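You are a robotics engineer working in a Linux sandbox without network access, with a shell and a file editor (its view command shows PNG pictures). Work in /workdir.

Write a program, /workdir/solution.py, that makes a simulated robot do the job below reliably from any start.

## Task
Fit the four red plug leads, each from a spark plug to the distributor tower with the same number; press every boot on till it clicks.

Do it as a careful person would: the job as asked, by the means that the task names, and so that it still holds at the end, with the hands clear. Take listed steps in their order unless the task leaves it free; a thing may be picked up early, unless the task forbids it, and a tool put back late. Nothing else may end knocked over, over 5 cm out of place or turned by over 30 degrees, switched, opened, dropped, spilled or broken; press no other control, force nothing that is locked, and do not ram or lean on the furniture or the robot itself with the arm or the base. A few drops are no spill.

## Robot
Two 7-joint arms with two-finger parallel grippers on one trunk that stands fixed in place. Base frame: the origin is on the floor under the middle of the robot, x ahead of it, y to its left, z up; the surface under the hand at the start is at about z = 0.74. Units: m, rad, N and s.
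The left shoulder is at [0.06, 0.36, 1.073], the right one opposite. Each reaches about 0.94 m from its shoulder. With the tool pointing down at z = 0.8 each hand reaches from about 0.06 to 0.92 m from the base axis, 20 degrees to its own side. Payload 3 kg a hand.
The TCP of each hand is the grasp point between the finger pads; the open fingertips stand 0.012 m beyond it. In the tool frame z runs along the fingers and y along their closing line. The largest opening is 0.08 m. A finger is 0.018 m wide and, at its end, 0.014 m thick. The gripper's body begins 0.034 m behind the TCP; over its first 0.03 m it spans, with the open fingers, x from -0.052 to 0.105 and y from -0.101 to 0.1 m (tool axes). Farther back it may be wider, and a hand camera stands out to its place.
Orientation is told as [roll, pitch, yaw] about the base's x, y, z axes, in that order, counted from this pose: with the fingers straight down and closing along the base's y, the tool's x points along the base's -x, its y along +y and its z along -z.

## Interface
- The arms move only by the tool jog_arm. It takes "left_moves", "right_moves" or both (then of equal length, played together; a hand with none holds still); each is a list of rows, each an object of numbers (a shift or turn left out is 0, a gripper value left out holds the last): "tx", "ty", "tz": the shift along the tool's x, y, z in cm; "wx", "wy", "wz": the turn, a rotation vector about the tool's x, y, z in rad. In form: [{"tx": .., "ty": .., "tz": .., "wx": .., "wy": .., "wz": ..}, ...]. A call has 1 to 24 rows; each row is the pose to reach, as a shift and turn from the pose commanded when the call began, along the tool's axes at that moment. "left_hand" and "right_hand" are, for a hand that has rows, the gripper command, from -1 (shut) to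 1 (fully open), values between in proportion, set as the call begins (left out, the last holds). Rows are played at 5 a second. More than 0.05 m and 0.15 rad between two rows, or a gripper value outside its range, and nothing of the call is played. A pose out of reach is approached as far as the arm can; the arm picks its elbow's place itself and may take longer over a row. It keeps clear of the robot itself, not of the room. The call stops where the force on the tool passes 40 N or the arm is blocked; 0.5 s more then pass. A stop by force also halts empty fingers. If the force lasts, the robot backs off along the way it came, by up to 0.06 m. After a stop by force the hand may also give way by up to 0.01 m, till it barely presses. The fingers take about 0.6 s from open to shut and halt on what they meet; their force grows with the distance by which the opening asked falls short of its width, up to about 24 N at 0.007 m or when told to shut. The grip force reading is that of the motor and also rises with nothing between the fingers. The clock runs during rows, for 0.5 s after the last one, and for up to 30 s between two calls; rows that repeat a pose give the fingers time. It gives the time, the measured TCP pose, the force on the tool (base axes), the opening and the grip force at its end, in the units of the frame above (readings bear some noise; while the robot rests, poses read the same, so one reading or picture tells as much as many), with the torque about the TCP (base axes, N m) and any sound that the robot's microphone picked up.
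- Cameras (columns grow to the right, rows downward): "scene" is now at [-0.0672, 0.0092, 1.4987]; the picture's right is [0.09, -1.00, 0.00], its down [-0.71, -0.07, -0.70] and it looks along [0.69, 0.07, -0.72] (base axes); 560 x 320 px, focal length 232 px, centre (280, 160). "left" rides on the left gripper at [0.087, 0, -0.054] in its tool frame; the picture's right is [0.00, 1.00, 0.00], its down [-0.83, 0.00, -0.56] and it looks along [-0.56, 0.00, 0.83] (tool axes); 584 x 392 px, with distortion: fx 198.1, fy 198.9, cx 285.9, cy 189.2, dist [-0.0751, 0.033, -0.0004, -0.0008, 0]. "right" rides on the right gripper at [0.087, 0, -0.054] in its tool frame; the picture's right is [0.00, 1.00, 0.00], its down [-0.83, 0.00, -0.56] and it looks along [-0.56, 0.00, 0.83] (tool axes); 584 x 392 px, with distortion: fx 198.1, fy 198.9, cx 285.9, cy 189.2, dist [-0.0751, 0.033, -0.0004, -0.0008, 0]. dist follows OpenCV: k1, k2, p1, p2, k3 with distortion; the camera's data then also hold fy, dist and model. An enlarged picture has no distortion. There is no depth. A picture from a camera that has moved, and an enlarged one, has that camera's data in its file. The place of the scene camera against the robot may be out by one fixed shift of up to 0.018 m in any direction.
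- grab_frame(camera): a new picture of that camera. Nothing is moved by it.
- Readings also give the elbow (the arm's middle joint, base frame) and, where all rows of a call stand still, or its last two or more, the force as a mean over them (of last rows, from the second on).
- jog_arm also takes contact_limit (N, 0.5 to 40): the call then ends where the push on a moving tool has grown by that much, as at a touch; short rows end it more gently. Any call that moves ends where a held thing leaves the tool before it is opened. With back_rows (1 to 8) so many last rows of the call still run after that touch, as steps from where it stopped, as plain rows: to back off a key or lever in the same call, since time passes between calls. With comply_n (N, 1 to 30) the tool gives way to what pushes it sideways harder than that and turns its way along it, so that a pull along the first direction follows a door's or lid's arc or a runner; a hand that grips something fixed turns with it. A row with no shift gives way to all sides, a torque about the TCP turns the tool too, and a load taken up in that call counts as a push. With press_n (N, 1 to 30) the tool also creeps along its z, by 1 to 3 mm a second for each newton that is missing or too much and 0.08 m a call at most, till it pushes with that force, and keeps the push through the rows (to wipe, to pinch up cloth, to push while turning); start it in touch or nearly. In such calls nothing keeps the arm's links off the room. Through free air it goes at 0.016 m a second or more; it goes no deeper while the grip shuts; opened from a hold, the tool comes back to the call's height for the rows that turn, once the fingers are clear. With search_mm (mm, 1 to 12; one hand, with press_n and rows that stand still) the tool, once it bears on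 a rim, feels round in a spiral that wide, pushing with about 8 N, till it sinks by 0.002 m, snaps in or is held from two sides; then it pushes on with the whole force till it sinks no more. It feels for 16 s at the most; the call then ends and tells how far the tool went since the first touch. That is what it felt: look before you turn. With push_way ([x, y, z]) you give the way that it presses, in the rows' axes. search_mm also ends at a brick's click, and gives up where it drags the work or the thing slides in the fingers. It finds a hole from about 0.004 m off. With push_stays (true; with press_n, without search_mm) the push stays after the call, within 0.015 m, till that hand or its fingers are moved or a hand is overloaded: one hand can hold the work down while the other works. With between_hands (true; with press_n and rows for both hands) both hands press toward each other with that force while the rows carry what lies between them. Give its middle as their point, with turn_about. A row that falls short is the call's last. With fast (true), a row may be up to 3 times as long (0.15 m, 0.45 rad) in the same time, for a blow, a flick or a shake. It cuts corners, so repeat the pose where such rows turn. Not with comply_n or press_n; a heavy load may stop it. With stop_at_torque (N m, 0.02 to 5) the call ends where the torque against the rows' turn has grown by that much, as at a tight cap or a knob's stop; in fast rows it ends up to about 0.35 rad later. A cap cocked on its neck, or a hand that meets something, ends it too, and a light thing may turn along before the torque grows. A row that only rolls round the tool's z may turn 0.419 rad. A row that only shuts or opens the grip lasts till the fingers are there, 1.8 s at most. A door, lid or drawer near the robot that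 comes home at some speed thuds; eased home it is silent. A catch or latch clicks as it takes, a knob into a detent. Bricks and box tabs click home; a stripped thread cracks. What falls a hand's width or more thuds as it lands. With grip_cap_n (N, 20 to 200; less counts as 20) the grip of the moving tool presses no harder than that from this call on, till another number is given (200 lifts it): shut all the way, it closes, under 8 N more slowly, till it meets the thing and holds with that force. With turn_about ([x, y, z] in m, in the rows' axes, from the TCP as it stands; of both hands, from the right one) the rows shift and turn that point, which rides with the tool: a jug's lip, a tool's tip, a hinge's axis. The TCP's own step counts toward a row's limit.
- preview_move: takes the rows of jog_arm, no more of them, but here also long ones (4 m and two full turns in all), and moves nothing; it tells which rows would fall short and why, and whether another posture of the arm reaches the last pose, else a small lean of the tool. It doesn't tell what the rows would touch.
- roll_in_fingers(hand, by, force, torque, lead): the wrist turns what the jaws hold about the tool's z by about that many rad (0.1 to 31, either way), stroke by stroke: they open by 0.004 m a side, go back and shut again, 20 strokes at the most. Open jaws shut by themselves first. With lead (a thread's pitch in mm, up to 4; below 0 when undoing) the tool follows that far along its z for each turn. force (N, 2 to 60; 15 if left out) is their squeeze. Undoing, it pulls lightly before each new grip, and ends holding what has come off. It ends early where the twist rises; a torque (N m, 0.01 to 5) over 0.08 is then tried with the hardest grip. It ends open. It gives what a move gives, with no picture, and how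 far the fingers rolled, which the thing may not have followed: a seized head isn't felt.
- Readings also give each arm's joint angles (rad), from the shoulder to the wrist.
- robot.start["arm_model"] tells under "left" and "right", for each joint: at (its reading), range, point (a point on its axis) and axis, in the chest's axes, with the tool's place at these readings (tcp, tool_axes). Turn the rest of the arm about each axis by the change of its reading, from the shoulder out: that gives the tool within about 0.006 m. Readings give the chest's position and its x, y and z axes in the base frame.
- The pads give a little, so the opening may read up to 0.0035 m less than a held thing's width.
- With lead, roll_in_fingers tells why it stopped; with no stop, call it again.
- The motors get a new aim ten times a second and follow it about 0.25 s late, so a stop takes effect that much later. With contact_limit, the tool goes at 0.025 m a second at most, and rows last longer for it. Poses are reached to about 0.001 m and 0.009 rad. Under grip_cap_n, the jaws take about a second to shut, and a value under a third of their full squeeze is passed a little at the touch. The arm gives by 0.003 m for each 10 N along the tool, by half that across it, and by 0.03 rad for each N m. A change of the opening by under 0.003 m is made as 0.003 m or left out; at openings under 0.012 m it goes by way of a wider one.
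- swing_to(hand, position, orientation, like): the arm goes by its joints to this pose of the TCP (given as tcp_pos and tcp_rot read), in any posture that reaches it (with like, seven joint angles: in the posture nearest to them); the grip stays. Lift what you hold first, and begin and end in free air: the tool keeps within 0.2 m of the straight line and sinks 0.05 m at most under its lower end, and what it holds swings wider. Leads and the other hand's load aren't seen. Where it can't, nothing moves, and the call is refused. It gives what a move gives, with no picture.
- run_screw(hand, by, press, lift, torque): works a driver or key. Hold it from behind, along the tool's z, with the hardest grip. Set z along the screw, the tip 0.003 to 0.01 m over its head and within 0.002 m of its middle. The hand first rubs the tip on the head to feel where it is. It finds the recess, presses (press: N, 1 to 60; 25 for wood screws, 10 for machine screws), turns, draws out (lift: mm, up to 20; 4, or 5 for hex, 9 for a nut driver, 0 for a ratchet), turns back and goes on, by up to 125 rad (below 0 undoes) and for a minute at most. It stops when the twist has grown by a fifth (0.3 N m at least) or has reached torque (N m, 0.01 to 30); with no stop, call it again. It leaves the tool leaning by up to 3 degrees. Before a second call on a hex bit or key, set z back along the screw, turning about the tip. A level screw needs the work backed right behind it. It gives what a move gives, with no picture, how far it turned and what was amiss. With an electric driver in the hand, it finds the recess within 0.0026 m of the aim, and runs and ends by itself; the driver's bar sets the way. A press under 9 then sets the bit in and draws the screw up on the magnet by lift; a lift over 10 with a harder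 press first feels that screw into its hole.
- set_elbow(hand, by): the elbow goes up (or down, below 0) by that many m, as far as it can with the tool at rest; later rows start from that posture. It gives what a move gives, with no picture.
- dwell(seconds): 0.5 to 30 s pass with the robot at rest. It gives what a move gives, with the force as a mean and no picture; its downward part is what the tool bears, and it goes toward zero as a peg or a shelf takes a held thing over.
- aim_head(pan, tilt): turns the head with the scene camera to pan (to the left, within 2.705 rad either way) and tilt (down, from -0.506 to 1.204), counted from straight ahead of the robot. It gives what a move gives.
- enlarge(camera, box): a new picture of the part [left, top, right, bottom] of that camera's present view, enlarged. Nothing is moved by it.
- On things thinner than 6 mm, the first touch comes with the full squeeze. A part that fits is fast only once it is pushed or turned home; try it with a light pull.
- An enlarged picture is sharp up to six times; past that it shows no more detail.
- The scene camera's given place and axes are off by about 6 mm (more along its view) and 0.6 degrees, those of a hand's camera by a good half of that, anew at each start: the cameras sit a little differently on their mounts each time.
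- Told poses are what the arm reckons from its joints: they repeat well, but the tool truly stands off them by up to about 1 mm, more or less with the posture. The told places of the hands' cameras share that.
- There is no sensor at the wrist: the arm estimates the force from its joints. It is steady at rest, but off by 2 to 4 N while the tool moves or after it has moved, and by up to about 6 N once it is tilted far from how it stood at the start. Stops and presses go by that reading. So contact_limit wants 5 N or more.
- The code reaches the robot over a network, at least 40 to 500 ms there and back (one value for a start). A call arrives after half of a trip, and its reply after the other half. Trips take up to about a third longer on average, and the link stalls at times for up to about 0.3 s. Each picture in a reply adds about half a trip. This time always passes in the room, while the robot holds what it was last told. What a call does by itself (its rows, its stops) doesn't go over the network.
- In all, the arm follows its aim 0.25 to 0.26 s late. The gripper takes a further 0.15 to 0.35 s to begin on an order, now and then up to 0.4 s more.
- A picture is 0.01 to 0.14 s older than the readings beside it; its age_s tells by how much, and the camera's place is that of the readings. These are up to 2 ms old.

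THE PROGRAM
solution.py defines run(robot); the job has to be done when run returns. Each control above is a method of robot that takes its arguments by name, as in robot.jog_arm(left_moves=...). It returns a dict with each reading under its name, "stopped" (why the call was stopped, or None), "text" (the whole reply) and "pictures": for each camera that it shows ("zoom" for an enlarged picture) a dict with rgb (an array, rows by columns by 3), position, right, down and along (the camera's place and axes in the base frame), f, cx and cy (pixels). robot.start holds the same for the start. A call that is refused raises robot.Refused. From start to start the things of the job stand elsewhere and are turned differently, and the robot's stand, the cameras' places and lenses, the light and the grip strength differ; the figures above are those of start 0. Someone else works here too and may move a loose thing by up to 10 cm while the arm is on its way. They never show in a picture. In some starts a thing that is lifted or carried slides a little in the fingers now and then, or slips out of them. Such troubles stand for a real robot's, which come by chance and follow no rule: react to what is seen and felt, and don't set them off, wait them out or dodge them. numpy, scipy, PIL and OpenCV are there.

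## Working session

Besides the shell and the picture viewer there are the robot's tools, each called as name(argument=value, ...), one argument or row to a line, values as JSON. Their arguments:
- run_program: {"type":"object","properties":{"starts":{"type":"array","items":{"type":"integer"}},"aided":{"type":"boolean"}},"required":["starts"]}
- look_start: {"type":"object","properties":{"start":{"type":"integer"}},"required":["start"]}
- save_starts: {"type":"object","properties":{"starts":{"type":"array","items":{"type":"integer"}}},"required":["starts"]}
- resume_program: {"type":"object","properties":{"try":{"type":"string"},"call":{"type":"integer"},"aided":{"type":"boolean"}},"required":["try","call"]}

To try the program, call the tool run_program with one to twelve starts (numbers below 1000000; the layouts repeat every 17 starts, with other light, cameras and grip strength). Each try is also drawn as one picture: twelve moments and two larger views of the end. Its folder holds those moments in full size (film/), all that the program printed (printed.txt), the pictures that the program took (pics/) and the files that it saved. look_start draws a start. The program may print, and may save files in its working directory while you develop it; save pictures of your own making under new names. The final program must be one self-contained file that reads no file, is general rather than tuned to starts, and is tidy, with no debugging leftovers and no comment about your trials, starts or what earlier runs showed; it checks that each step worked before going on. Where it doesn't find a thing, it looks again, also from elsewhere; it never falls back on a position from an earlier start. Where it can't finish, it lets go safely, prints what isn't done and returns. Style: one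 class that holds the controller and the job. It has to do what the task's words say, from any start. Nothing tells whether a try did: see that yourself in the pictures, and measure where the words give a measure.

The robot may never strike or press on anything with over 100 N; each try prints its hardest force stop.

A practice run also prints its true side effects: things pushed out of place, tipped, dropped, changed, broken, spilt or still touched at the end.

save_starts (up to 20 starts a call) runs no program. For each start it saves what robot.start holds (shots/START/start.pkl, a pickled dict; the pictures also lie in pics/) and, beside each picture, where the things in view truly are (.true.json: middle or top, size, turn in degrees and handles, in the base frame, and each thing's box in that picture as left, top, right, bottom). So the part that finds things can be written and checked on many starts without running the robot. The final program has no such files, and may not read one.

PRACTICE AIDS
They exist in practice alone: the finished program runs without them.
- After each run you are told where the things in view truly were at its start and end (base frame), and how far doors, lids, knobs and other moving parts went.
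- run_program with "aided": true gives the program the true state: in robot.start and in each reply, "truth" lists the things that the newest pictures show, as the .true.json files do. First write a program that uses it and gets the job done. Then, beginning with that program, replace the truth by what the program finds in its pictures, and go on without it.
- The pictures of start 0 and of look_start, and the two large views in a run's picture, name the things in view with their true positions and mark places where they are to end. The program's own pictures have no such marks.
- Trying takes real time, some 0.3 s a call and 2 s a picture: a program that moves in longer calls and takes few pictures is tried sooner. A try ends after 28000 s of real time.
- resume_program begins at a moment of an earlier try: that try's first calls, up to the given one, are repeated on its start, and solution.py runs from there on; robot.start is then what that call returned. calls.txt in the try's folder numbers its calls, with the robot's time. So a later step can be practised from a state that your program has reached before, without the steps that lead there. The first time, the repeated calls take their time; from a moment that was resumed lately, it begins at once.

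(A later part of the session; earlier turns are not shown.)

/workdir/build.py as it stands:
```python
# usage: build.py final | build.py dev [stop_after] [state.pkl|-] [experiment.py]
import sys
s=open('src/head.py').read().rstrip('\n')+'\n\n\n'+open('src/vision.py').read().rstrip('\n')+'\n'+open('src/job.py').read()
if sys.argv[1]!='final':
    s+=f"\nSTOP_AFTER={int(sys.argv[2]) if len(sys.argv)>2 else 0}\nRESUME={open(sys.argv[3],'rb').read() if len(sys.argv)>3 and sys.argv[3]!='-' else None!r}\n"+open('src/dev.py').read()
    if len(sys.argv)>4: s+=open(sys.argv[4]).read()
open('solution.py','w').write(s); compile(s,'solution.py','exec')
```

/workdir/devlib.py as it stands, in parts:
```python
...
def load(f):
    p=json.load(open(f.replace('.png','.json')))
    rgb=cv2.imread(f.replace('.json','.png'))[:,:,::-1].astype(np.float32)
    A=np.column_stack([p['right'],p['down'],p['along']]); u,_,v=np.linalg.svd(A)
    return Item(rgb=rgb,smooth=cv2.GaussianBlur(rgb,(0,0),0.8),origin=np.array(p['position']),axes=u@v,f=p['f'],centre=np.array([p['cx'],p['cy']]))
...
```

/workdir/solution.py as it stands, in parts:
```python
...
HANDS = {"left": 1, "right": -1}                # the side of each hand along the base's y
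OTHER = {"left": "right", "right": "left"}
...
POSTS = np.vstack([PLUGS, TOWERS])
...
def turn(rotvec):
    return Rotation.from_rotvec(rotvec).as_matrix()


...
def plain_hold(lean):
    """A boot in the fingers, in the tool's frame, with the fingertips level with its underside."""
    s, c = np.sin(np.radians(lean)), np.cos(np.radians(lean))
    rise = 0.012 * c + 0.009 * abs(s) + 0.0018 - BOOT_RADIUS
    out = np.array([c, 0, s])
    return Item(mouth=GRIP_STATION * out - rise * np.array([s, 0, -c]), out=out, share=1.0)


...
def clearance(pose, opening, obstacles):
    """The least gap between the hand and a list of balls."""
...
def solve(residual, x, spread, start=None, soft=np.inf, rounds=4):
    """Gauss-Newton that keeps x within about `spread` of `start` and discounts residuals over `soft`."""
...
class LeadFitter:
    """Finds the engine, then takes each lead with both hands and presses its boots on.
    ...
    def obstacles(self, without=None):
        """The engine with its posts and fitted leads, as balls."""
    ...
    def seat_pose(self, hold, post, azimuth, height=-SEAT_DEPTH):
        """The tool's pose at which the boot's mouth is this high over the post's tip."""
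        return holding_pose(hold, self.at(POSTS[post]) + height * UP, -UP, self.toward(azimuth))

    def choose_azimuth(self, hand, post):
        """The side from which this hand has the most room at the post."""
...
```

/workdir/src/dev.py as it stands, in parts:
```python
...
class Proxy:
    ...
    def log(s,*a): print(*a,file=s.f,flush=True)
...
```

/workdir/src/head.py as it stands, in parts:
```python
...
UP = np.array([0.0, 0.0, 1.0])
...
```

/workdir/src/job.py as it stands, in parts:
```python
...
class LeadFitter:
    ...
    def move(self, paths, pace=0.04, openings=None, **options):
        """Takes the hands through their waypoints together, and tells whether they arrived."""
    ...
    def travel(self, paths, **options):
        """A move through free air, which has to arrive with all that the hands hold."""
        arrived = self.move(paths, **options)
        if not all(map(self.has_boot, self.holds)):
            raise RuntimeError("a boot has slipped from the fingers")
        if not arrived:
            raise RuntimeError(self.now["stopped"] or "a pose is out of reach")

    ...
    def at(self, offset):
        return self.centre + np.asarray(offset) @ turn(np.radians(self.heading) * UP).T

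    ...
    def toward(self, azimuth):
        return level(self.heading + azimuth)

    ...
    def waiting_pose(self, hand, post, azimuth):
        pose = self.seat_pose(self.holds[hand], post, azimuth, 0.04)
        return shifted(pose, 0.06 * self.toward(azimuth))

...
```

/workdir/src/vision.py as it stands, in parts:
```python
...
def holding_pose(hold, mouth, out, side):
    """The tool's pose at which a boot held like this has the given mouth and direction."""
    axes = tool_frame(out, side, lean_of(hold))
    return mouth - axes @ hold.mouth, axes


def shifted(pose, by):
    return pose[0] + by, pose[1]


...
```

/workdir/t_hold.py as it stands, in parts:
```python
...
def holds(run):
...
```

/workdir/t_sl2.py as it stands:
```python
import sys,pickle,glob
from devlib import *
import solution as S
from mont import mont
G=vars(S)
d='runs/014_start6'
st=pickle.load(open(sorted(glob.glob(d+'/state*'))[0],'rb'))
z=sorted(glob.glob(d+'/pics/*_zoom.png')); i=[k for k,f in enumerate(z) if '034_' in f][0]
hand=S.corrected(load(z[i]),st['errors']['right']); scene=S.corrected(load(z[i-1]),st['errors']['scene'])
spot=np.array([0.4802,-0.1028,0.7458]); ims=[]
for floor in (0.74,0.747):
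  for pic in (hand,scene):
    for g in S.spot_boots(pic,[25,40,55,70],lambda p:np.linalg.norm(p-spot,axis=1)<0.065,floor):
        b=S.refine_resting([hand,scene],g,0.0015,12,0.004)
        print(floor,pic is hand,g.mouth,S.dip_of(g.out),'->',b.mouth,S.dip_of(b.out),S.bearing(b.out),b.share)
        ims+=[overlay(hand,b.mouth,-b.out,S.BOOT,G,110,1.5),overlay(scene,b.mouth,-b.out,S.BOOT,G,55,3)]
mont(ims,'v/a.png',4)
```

View /workdir/v/a.png

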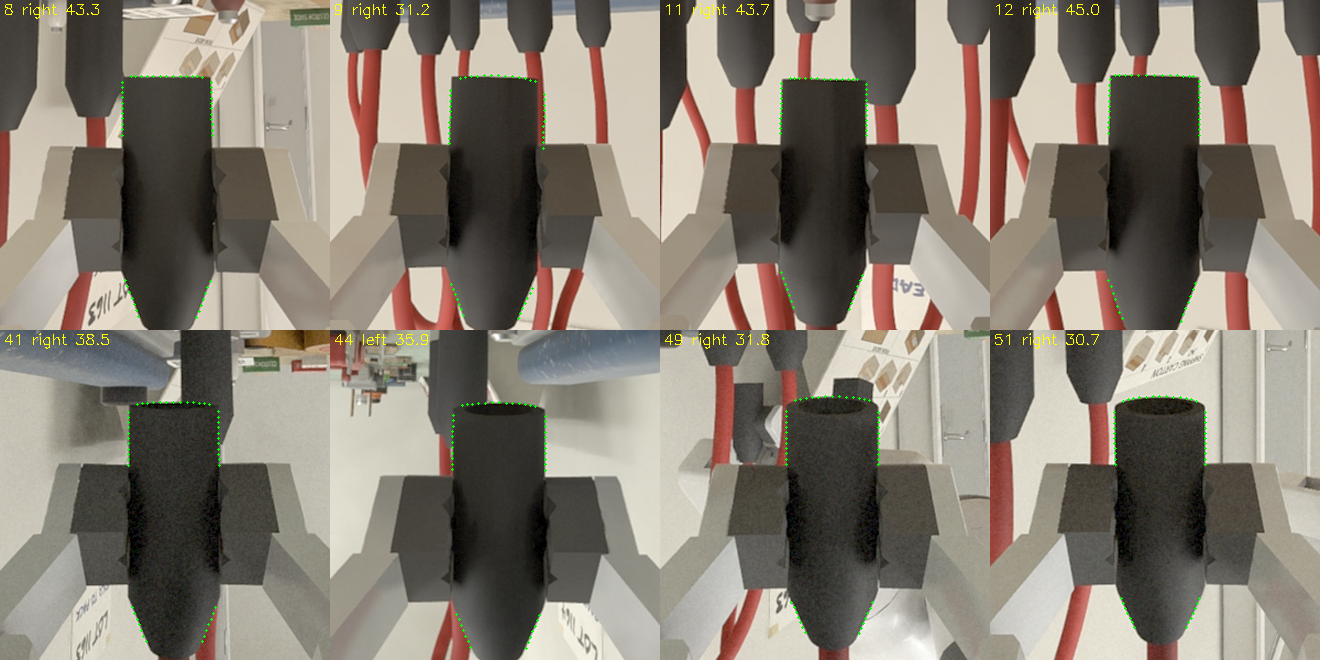

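```bash
cd /workdir && cat > kin.py <<'EOF'
import pickle,numpy as np
from scipy.spatial.transform import Rotation as R
from scipy.optimize import least_squares
M=pickle.load(open('/workdir/shots/0/start.pkl','rb'))['arm_model']
C=np.array([0,0,1.0731])
def fk(h,q,pts=False):
    m=M[h]; A=np.eye(3); t=np.zeros(3); P=[];X=[]
    for p,a,d in zip(np.array(m['point']),np.array(m['axis']),np.array(q)-m['at']):
        P.append(A@p+t+C); X.append(A@a); r=R.from_rotvec(a/np.linalg.norm(a)*d).as_matrix(); t=t+A@(p-r@p); A=A@r
    T=A@m['tcp']+t+C, A@np.array(m['tool_axes']).T
    return (T,np.array(P),np.array(X)) if pts else T
LIM=np.array(M['left']['range'])
def ik(h,pose,q,fix=None,it=40):
    q=np.array(q,float)
    for _ in range(it):
        (p,A),P,X=fk(h,q,True)
        e=np.r_[pose[0]-p,R.from_matrix(pose[1]@A.T).as_rotvec()]
        if np.abs(e).max()<1e-4: return q
        J=np.vstack([np.cross(X,p-P).T,X.T])
        if fix is not None: J[:,fix]=0
        d=J.T@np.linalg.solve(J@J.T+1e-5*np.eye(6),e); q+=d*min(1,0.4/np.abs(d).max())
    return None
def margin(q): return np.minimum(q-LIM[:,0],LIM[:,1]-q)
EOF
cat > t_reach.py <<'EOF'
from kin import *
import solution as S
np.set_printoptions(precision=2,suppress=True,linewidth=200)
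job=S.LeadFitter.__new__(S.LeadFitter); job.heading=0; job.centre=np.array([.711,-.12,S.CAP_TOP])
job.pairs={3:(2,4),4:(3,5),2:(1,7),1:(0,6)}; job.seated={}
for n,ends in job.pairs.items():
    first='left' if S.POSTS[ends[0],1]>0 else 'right'
    for hand,post in ((first,ends[0]),(S.OTHER[first],ends[1])):
        eng=job.obstacles(post); side=S.HANDS[hand]; az=job.choose_azimuth(hand,post)
        def cl(az,lean,op):
            h=S.plain_hold(45); r=S.turn([0,np.radians(45-lean),0]); h.mouth,h.out=r@h.mouth,r@h.out
            return 1000*S.clearance(job.seat_pose(h,post,az),op,eng)
        print(n,hand,post,az,'by lean 45..30',np.array([cl(az,l,.019) for l in (45,42,39,35,30)]))
        if abs(az)>150:
            for op in (.019,.025,.03): print('    op',op,{a:round(cl(side*a,44,op),1) for a in range(140,226,10)})
        job.seated[post]=1
for D in ((.711,-.12),(.661,-.07),(.711,-.02),(.661,.08)):
  job.centre[:2]=D
  for az in (-205,-190,-175):
    pose=job.seat_pose(S.plain_hold(44),6,az); print(D,az)
    q=np.array([0.6,1,0,1.7,1.,0.2,-.5])
    rows=[]
    for q3 in np.arange(-1.2,2.01,.4):
        best=None
        for q5 in (-2,0,2):
          for q7 in (-2,1):
            s=ik('right',pose,[0.4-.6*q3,1,q3,1.6,q5,0.3,q7],2)
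            if s is None: continue
            s[4]=(s[4]+np.pi)%(2*np.pi)-np.pi; s[6]=(s[6]+3.9)%(2*np.pi)-3.9
            if margin(s).min()>0 and not any(np.abs(s-r).max()<.05 for r in rows): rows.append(s)
    if D[1] in(-.12,.08):
      for s in rows: print('   ',s,'margin %.2f'%margin(s).min(),'elbow',fk('right',s,True)[1][3])
    else: print('   best',max(margin(s).min() for s in rows))
EOF
python3 t_reach.py; grep -h -A8 "choose_azimuth \[right 6\]" runs/014_start{5,6,15}/log.txt | grep " R " | cut -c1-150;  grep -h -A16 "choose_azimuth \[left 5\]" runs/014_start*/log.txt | grep " L " | cut -c1-150
```

```text
192 R 351.2 24 [0.6221, 0.0216, 0.9264] [0.002, -0.785, -0.319] F [0.0, 0.5, 1.0] w 0.0179 q [1.8, 1.3, -1.3, 1.9, 0.9, 0.5, 0.6]  
193 R 352.1 1 [0.6284, 0.0309, 0.9244] [-0.002, -0.785, -0.44] F [-0.4, 0.4, 0.4] w 0.0179 q [1.8, 1.4, -1.3, 1.8, 0.9, 0.6, 0.8]  
229 R 384.5 24 [0.5688, 0.1098, 0.9278] [0.002, -0.791, -0.201] F [0.0, -2.3, 0.0] w 0.0176 q [-1.2, -1.4, 1.8, 1.9, 1.0, 0.6, 0.6]  
230 R 385.6 2 [0.5771, 0.1308, 0.9254] [-0.005, -0.78, -0.436] F [1.7, -1.8, 0.6] w 0.0176 q [-1.2, -1.5, 1.7, 1.7, 0.8, 0.9, 1.0]  
170 R 316.8 24 [0.5696, 0.0612, 0.9284] [-0.005, -0.785, -0.201] F [-0.1, -1.0, 2.2] w 0.0181 q [-0.3, 1.3, 1.5, 2.0, -2.1, 1.6, 1.9]  
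171 R 317.9 2 [0.5775, 0.0816, 0.9249] [0.003, -0.78, -0.442] F [-1.4, -1.8, 1.0] w 0.0181 q [-0.1, 1.3, 1.4, 1.8, -2.0, 1.8, 2.1]  
81 L 174.0 24 [0.659, -0.151, 0.9273] [0.002, -0.784, 0.204] F [0.8, 0.9, 1.0] w 0.0183 q [1.6, 1.3, -1.2, 1.5, 0.7, 0.6, 0.8]  
82 L 175.2 2 [0.6737, -0.1726, 0.9253] [0.0, -0.794, 0.431] F [0.8, 1.8, 1.0] w 0.0183 q [1.5, 1.4, -1.3, 1.1, 0.6, 0.9, 1.1]  
89 L 176.8 24 [0.6169, -0.0105, 0.9256] [-0.002, -0.784, 0.326] F [-1.3, -3.3, 2.6] w 0.0179 q [-1.3, -1.3, 1.8, 2.0, 1.0, 0.5, 0.6]  
90 L 177.7 1 [0.6239, -0.0204, 0.9254] [0.009, -0.786, 0.426] F [-0.4, -0.8, 1.8] w 0.0179 q [-1.3, -1.4, 1.8, 1.9, 0.9, 0.6, 0.7]  
85 L 159.2 24 [0.6595, -0.0496, 0.9293] [-0.002, -0.792, 0.213] F [-0.3, -1.2, 1.6] w 0.018 q [1.7, 1.2, -1.2, 1.8, 0.9, 0.4, 0.5]  
86 L 160.3 2 [0.6731, -0.0706, 0.9246] [0.003, -0.78, 0.431] F [-2.2, -0.2, 1.2] w 0.018 q [1.7, 1.4, -1.3, 1.6, 0.8, 0.7, 0.9]  
83 L 153.6 24 [0.6169, 0.0393, 0.926] [-0.003, -0.784, 0.326] F [0.8, 0.8, -0.6] w 0.0179 q [-0.5, 1.2, 1.4, 2.1, -2.1, 1.5, 1.9]  
84 L 154.7 1 [0.6229, 0.0279, 0.925] [0.009, -0.787, 0.431] F [0.7, 1.9, -0.8] w 0.0179 q [-0.4, 1.2, 1.4, 2.0, -2.0, 1.6, 2.0]  Traceback (most recent call last):
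  File "/workdir/t_reach.py", line 9, in <module>
    eng=job.obstacles(post); side=S.HANDS[hand]; az=job.choose_azimuth(hand,post)
                                                    ~~~~~~~~~~~~~~~~~~^^^^^^^^^^^
  File "/workdir/solution.py", line 991, in w
    self.robot.log('  ##',name,brief([x for x in a if isinstance(x,(str,int))]),'->',brief(r)[:900],after(self,*a) if after else '',f'cpu {time.process_time()-t:.1f}')
    ^^^^^^^^^^
AttributeError: 'LeadFitter' object has no attribute 'robot'
```

```bash
cd /workdir && cat > lib.py <<'EOF'
import types
S=types.ModuleType('S'); exec(open('/workdir/src/head.py').read()+open('/workdir/src/vision.py').read()+open('/workdir/src/job.py').read(),vars(S))
EOF
sed -i 's/^import solution as S/from lib import S/' t_reach.py t_hold.py t_sl2.py && python3 t_reach.py
```

```text
3 right 2 -110 by lean 45..30 [ 9.81  4.93  0.82 -2.4  -6.  ]
3 left 4 100 by lean 45..30 [13.96 13.74 13.51 13.21 12.27]
4 right 3 -100 by lean 45..30 [22.22 22.11 22.03 21.97 21.65]
4 left 5 205 by lean 45..30 [12.17 12.16 11.28  8.81  5.83]
    op 0.019 {140: np.float64(-9.8), 150: np.float64(-5.2), 160: np.float64(-0.4), 170: np.float64(4.8), 180: np.float64(7.4), 190: np.float64(9.9), 200: np.float64(11.8), 210: np.float64(12.9), 220: np.float64(11.7)}
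    op 0.025 {140: np.float64(-12.8), 150: np.float64(-8.2), 160: np.float64(-2.8), 170: np.float64(2.9), 180: np.float64(4.5), 190: np.float64(7.6), 200: np.float64(9.1), 210: np.float64(10.8), 220: np.float64(11.7)}
    op 0.03 {140: np.float64(-14.3), 150: np.float64(-9.9), 160: np.float64(-4.2), 170: np.float64(0.8), 180: np.float64(2.2), 190: np.float64(5.8), 200: np.float64(6.9), 210: np.float64(9.3), 220: np.float64(11.7)}
2 left 1 100 by lean 45..30 [  5.09  -0.94  -6.97 -14.65 -20.74]
2 right 7 -115 by lean 45..30 [12.17 12.16 12.21 12.15 12.13]
1 left 0 100 by lean 45..30 [22.22 22.11 22.03 21.97 21.65]
1 right 6 -205 by lean 45..30 [12.17 12.16 12.21 12.15 12.13]
    op 0.019 {140: np.float64(-9.8), 150: np.float64(-5.2), 160: np.float64(-0.4), 170: np.float64(4.8), 180: np.float64(7.4), 190: np.float64(9.9), 200: np.float64(11.8), 210: np.float64(12.9), 220: np.float64(15.3)}
    op 0.025 {140: np.float64(-12.8), 150: np.float64(-8.2), 160: np.float64(-2.8), 170: np.float64(2.9), 180: np.float64(4.5), 190: np.float64(7.6), 200: np.float64(9.1), 210: np.float64(10.8), 220: np.float64(14.0)}
    op 0.03 {140: np.float64(-14.3), 150: np.float64(-9.9), 160: np.float64(-4.2), 170: np.float64(0.8), 180: np.float64(2.2), 190: np.float64(5.8), 200: np.float64(6.9), 210: np.float64(9.3), 220: np.float64(13.2)}
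(0.711, -0.12) -205
    [ 1.63  1.39 -1.2   1.92  1.15  0.39  0.48] margin 0.34 elbow [ 0.12 -0.04  1.1 ]
    [ 1.18  0.76 -0.8   1.97 -0.81  0.24  1.85] margin 0.23 elbow [ 0.21 -0.14  1.26]
    [ 0.82  0.61 -0.4   1.91 -1.23  0.44  2.07] margin 0.01 elbow [ 0.25 -0.2   1.29]
    [-0.48  1.11  1.2   1.93 -2.04  1.34  2.01] margin 0.06 elbow [ 0.36 -0.43  1.19]
(0.711, -0.12) -190
    [ 1.3   1.15 -1.2   1.62 -2.02 -0.41 -3.12] margin 0.17 elbow [ 0.22 -0.09  1.17]
    [ 1.64  1.41 -1.2   1.92  1.68  0.37 -0.18] margin 0.32 elbow [ 0.11 -0.04  1.09]
    [ 0.98  0.88 -0.4   1.6   2.11 -0.39 -1.26] margin 0.19 elbow [ 0.25 -0.14  1.22]
    [-0.29  0.74  0.8   1.96 -1.94  0.78  2.02] margin 0.05 elbow [ 0.32 -0.38  1.27]
    [-0.59  1.1   1.2   2.   -2.16  1.12  1.85] margin 0.22 elbow [ 0.35 -0.46  1.19]
(0.711, -0.12) -175
    [ 1.62  1.34 -1.2   1.94  2.08  0.44 -0.79] margin 0.38 elbow [ 0.12 -0.04  1.12]
    [ 1.3   1.11 -1.2   1.96 -1.03 -0.54  1.93] margin 0.04 elbow [ 0.21 -0.1   1.19]
    [ 1.29  0.93 -0.8   1.81  2.16  0.05 -1.3 ] margin 0.62 elbow [ 0.2  -0.1   1.22]
    [ 1.12  0.8  -0.8   2.13 -0.33 -0.36  0.97] margin 0.22 elbow [ 0.23 -0.14  1.25]
    [ 0.6   0.69  0.    2.01  0.93 -0.46 -0.5 ] margin 0.12 elbow [ 0.28 -0.21  1.26]
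    [-0.37  0.75  0.8   1.96 -2.11  0.57  1.92] margin 0.16 elbow [ 0.32 -0.4   1.26]
    [-0.68  1.14  1.2   2.02 -2.26  0.9   1.66] margin 0.42 elbow [ 0.34 -0.49  1.18]
(0.661, -0.07) -205
   best 0.37759904505334796
(0.661, -0.07) -190
   best 0.32578147663990054
(0.661, -0.07) -175
   best 0.5450403954028209
(0.711, -0.02) -205
   best 0.4510297693932488
(0.711, -0.02) -190
   best 0.49521844222835565
(0.711, -0.02) -175
   best 0.5902419772028697
(0.661, 0.08) -205
    [ 1.7   1.38 -1.2   1.59  0.61  0.65  1.11] margin 0.35 elbow [ 0.1  -0.04  1.1 ]
    [ 1.43  0.98 -0.8   1.61 -0.28  0.58  1.63] margin 0.45 elbow [ 0.16 -0.08  1.2 ]
    [ 1.12  0.82 -0.4   1.57 -0.78  0.71  1.9 ] margin 0.18 elbow [ 0.21 -0.12  1.23]
    [ 0.81  0.78  0.    1.54 -1.1   0.87  2.02] margin 0.06 elbow [ 0.25 -0.16  1.24]
    [ 0.03  1.26  1.2   1.54 -1.98  1.55  2.03] margin 0.04 elbow [ 0.37 -0.27  1.14]
(0.661, 0.08) -190
    [ 1.75  1.41 -1.2   1.69  0.97  0.45  0.64] margin 0.31 elbow [ 0.08 -0.03  1.09]
    [ 1.42  0.92 -0.8   1.75 -0.4   0.29  1.52] margin 0.55 elbow [ 0.16 -0.09  1.22]
    [ 1.08  0.76 -0.4   1.69 -1.    0.47  1.87] margin 0.20 elbow [ 0.22 -0.14  1.25]
    [ 0.75  0.72  0.    1.66 -1.29  0.64  1.98] margin 0.10 elbow [ 0.26 -0.18  1.26]
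    [ 0.44  0.77  0.4   1.65 -1.52  0.83  2.01] margin 0.07 elbow [ 0.29 -0.21  1.25]
    [ 0.15  0.92  0.8   1.66 -1.76  1.05  2.  ] margin 0.08 elbow [ 0.33 -0.26  1.22]
    [-0.09  1.23  1.2   1.68 -2.08  1.35  1.9 ] margin 0.18 elbow [ 0.37 -0.31  1.15]
(0.661, 0.08) -175
    [ 1.77  1.45 -1.2   1.71  1.48  0.39  0.02] margin 0.28 elbow [ 0.07 -0.03  1.08]
    [ 1.38  0.9  -0.8   1.84 -0.43  0.01  1.34] margin 0.58 elbow [ 0.17 -0.09  1.22]
    [ 1.01  0.74 -0.4   1.73 -1.27  0.23  1.89] margin 0.19 elbow [ 0.23 -0.15  1.26]
    [ 1.11  1.1  -0.4   1.05  2.63 -0.55 -1.84] margin 0.02 elbow [ 0.23 -0.09  1.15]
    [ 0.69  0.7   0.    1.71 -1.51  0.42  1.95] margin 0.13 elbow [ 0.27 -0.19  1.26]
    [ 0.36  0.74  0.4   1.71 -1.7   0.6   1.94] margin 0.13 elbow [ 0.3  -0.23  1.26]
    [ 0.06  0.89  0.8   1.73 -1.89  0.83  1.89] margin 0.19 elbow [ 0.34 -0.28  1.23]
    [-0.2   1.23  1.2   1.77 -2.16  1.14  1.74] margin 0.34 elbow [ 0.38 -0.34  1.15]
```

```bash
cd /workdir && cat > exp/reach.py <<'EOF'

def preview(self,hand,poses):
    start,axes=self.pose(hand)
    rows=[dict(zip(("tx","ty","tz","wx","wy","wz"),np.r_[100*(p-start)@axes,Rotation.from_matrix(axes.T@g).as_rotvec()].tolist())) for p,g in poses]
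    r=self.robot.r.preview_move(**{hand+'_moves':rows}); self.robot.log('preview',{k:v for k,v in r.items() if k!='pictures'})
def work(self):
    def ready(hand,az=100): 
        side=HANDS[hand]; return holding_pose(self.holds[hand], self.at([-0.15, 0.11 * side, 0.09]), -UP, self.toward(az * side))
    self.travel({h:[shifted(self.pose(h),0.04*UP),ready(h)] for h in HANDS},pace=0.03)
    self.travel({'left':[self.waiting_pose('left',0,100)]},pace=0.03)
    for az in (-205,-185):
        preview(self,'right',[self.waiting_pose('right',6,az),self.seat_pose(self.holds['right'],6,az)])
    for by,az in ((-0.1,-185),(-0.2,-185),(-0.2,-200),(0,-185),(0,-185)):
        if by: self.now=self.robot.set_elbow(hand='right',by=by); self.robot.log(self.now['right_elbow'])
        preview(self,'right',[self.waiting_pose('right',6,az),self.seat_pose(self.holds['right'],6,az)])
        self.move({'right':[self.waiting_pose('right',6,az)]},pace=0.03); self.robot.log(self.now['right_elbow'])
        self.move({'right':[self.seat_pose(self.holds['right'],6,az,0.01)]},pace=0.02)
        self.move({'right':[self.waiting_pose('right',6,az),ready('right')]},pace=0.03); self.robot.log(self.now['right_elbow'])
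LeadFitter.work=work
EOF
python3 build.py dev 0 runs/014_start11/state187.pkl exp/reach.py
```

```text
(no output)
```

resume_program(
  try="014_start11",
  call=187,
)

```text
start 11: the program ran to its end; ended at 444 s after 27 calls; force stops 0; side effects: ht2 a is still touched; ht2 b is still touched; picture: runs/015_start11/film.png
truly, at the start (base frame, m): plug lead middle [0.504, -0.148, 0.745]; lead boot middle [0.488, 0.038, 0.749], turned 5.0 degrees; lead boot middle [0.519, -0.335, 0.749], turned -176.0 degrees; plug lead middle [0.567, -0.099, 0.745]; lead boot middle [0.572, 0.088, 0.749], turned -1.0 degrees; lead boot middle [0.562, -0.286, 0.749], turned 178.0 degrees; plug lead middle [0.69, -0.136, 0.748]; lead boot middle [0.69, 0.051, 0.75], turned -173.0 degrees; lead boot middle [0.693, -0.323, 0.749], turned -1.0 degrees; plug lead middle [0.693, -0.072, 0.751]; lead boot middle [0.728, 0.111, 0.749], turned 171.0 degrees; lead boot middle [0.667, -0.258, 0.749], turned -9.0 degrees; red tape gun middle [0.652, 0.274, 0.769], turned 10.0 degrees; sold label middle [0.858, 0.21, 0.815], turned -90.0 degrees; label feeder middle [0.884, 0.21, 0.777], turned -90.0 degrees
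truly, at the end (base frame, m): plug lead middle [0.777, -0.131, 0.959]; lead boot middle [0.734, -0.097, 0.863], turned -76.0 degrees; lead boot middle [0.813, -0.158, 0.856], turned -128.0 degrees; plug lead middle [0.779, -0.179, 0.957]; lead boot middle [0.734, -0.143, 0.863], turned 23.0 degrees; lead boot middle [0.813, -0.234, 0.856], turned -98.0 degrees; plug lead middle [0.689, -0.087, 0.95]; lead boot middle [0.799, 0.047, 0.913], turned -62.0 degrees; lead boot middle [0.563, -0.224, 0.946], turned -157.0 degrees; plug lead middle [0.747, -0.109, 0.957]; lead boot middle [0.813, -0.081, 0.857], turned -161.0 degrees; lead boot middle [0.688, -0.143, 0.863], turned -25.0 degrees; sold label middle [0.858, 0.21, 0.815], turned -90.0 degrees; label feeder middle [0.884, 0.21, 0.777], turned -90.0 degrees; red tape gun middle [0.652, 0.274, 0.769], turned 10.0 degrees; caliper pad middle [0.617, -0.645, 0.78], turned -90.0 degrees
truly, parts that move: shipping carton right wall turns from 90 (shut) to 0 (open) degrees: 2 at the start, 2 to 2 on the way, 2 at the end; shipping carton right bottom flap turns from 90 (shut) to 0 (open) degrees: -0 at the start, -0 to -0 on the way, -0 at the end
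Not fitted: leads [1].
```

```bash
cd /workdir && cut -c1-520 runs/015_start11/log.txt | sed -E 's/\] \[[^]]*\] F \[[^]]*\] w [0-9.]*/]/'
```

```text
1 L 386.0 9 [0.5605, -0.0037, 0.9493] q [-0.7, 0.8, 1.2, 2.3, -0.1, 0.1, -1.0]  
1 R 386.0 9 [0.5609, -0.2364, 0.9485] q [-0.5, 0.1, 0.6, 2.4, 1.1, 0.8, -2.2]  
2 L 388.6 9 [0.7985, 0.0571, 0.9162] q [-0.4, 1.2, 1.0, 1.4, -0.2, 0.6, -1.2]  
preview {'stopped': None, 'text': 'right hand would fall short: row 1, 2 (row 1: joint 5, 6 at its end (1 is at the shoulder); short by 0.007 m and 0.07 rad; another posture of the arm reaches the last pose)', 'right hand would fall short': 'row 1, 2 (row 1: joint 5, 6 at its end (1 is at the shoulder); short by 0.007 m and 0.07 rad; another posture of the arm reaches the last pose)'}
preview {'stopped': None, 'text': 'every row is in reach', 'every row is in reach': ''}
3 R 392.2 0 [0.5617, -0.2355, 0.9487] q [-1.4, 0.8, 1.5, 2.5, -0.1, 0.4, -1.4]  
[0.179, -0.5789, 1.2839]
preview {'stopped': None, 'text': 'every row is in reach', 'every row is in reach': ''}
4 R 396.1 13 [0.6193, -0.0933, 0.9251] q [0.7, 0.5, 0.1, 2.0, 1.6, -0.6, -0.9]  
[0.237, -0.2088, 1.303]
5 R 397.8 4 [0.6818, -0.0964, 0.8949] q [0.8, 0.7, -0.1, 1.7, 1.8, -0.5, -1.1]  
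6 R 401.9 16 [0.5605, -0.2361, 0.9494] q [-1.5, 1.3, 1.5, 2.4, -0.9, 0.7, -0.8]  
[0.173, -0.6581, 1.1451]
7 R 403.6 0 [0.561, -0.2364, 0.9495] q [-1.5, 1.7, 1.5, 2.4, -1.3, 1.0, -0.6]  ['right hand out of reach, approached as far as the arm can: row 1']
[0.168, -0.6649, 1.027]
preview {'stopped': None, 'text': 'every row is in reach', 'every row is in reach': ''}
8 R 407.5 13 [0.6206, -0.0936, 0.9243] q [-0.8, 1.3, 1.5, 2.2, -2.2, 1.4, 1.7]  
[0.331, -0.5289, 1.142]
9 R 409.1 4 [0.682, -0.0973, 0.8947] q [-0.7, 1.4, 1.4, 2.1, -2.3, 1.3, 1.6]  
10 R 413.1 16 [0.5608, -0.2356, 0.9487] q [-1.5, 1.5, 1.5, 2.4, -1.1, 0.8, -0.7]  
[0.171, -0.6659, 1.0979]
11 R 414.6 0 [0.5606, -0.2361, 0.9493] q [-1.5, 1.7, 1.5, 2.4, -1.3, 1.0, -0.6]  ['right hand out of reach, approached as far as the arm can: row 1']
[0.1669, -0.6639, 1.023]
preview {'stopped': None, 'text': 'every row is in reach', 'every row is in reach': ''}
12 R 418.8 15 [0.6248, -0.0769, 0.9243] q [-0.7, 1.3, 1.5, 2.1, -2.2, 1.6, 1.9]  
[0.355, -0.4822, 1.1421]
13 R 420.5 4 [0.681, -0.0943, 0.8946] q [-0.6, 1.4, 1.4, 2.0, -2.2, 1.5, 1.8]  
14 R 425.0 18 [0.5614, -0.2354, 0.9488] q [-1.5, 1.4, 1.5, 2.4, -1.1, 0.8, -0.7]  
[0.172, -0.665, 1.1041]
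preview {'stopped': None, 'text': 'every row is in reach', 'every row is in reach': ''}
15 R 428.9 13 [0.6191, -0.0937, 0.9247] q [-0.8, 1.1, 1.4, 2.2, -2.1, 1.2, 1.7]  
[0.3201, -0.5092, 1.202]
16 R 430.6 4 [0.6813, -0.0974, 0.8938] q [-0.7, 1.2, 1.3, 2.0, -2.2, 1.1, 1.7]  
17 R 434.6 16 [0.5614, -0.235, 0.9497] q [-1.5, 1.4, 1.5, 2.4, -1.0, 0.7, -0.7]  
[0.1722, -0.6631, 1.1201]
preview {'stopped': None, 'text': 'every row is in reach', 'every row is in reach': ''}
18 R 438.4 13 [0.6191, -0.094, 0.9244] q [-0.8, 1.0, 1.4, 2.2, -2.1, 1.1, 1.8]  
[0.3151, -0.4941, 1.2277]
19 R 440.2 4 [0.6817, -0.0968, 0.8941] q [-0.7, 1.1, 1.3, 2.0, -2.1, 1.1, 1.7]  
20 R 444.3 16 [0.5603, -0.2354, 0.9499] q [-1.5, 1.4, 1.5, 2.4, -1.0, 0.7, -0.8]  
[0.1722, -0.6621, 1.128]
```

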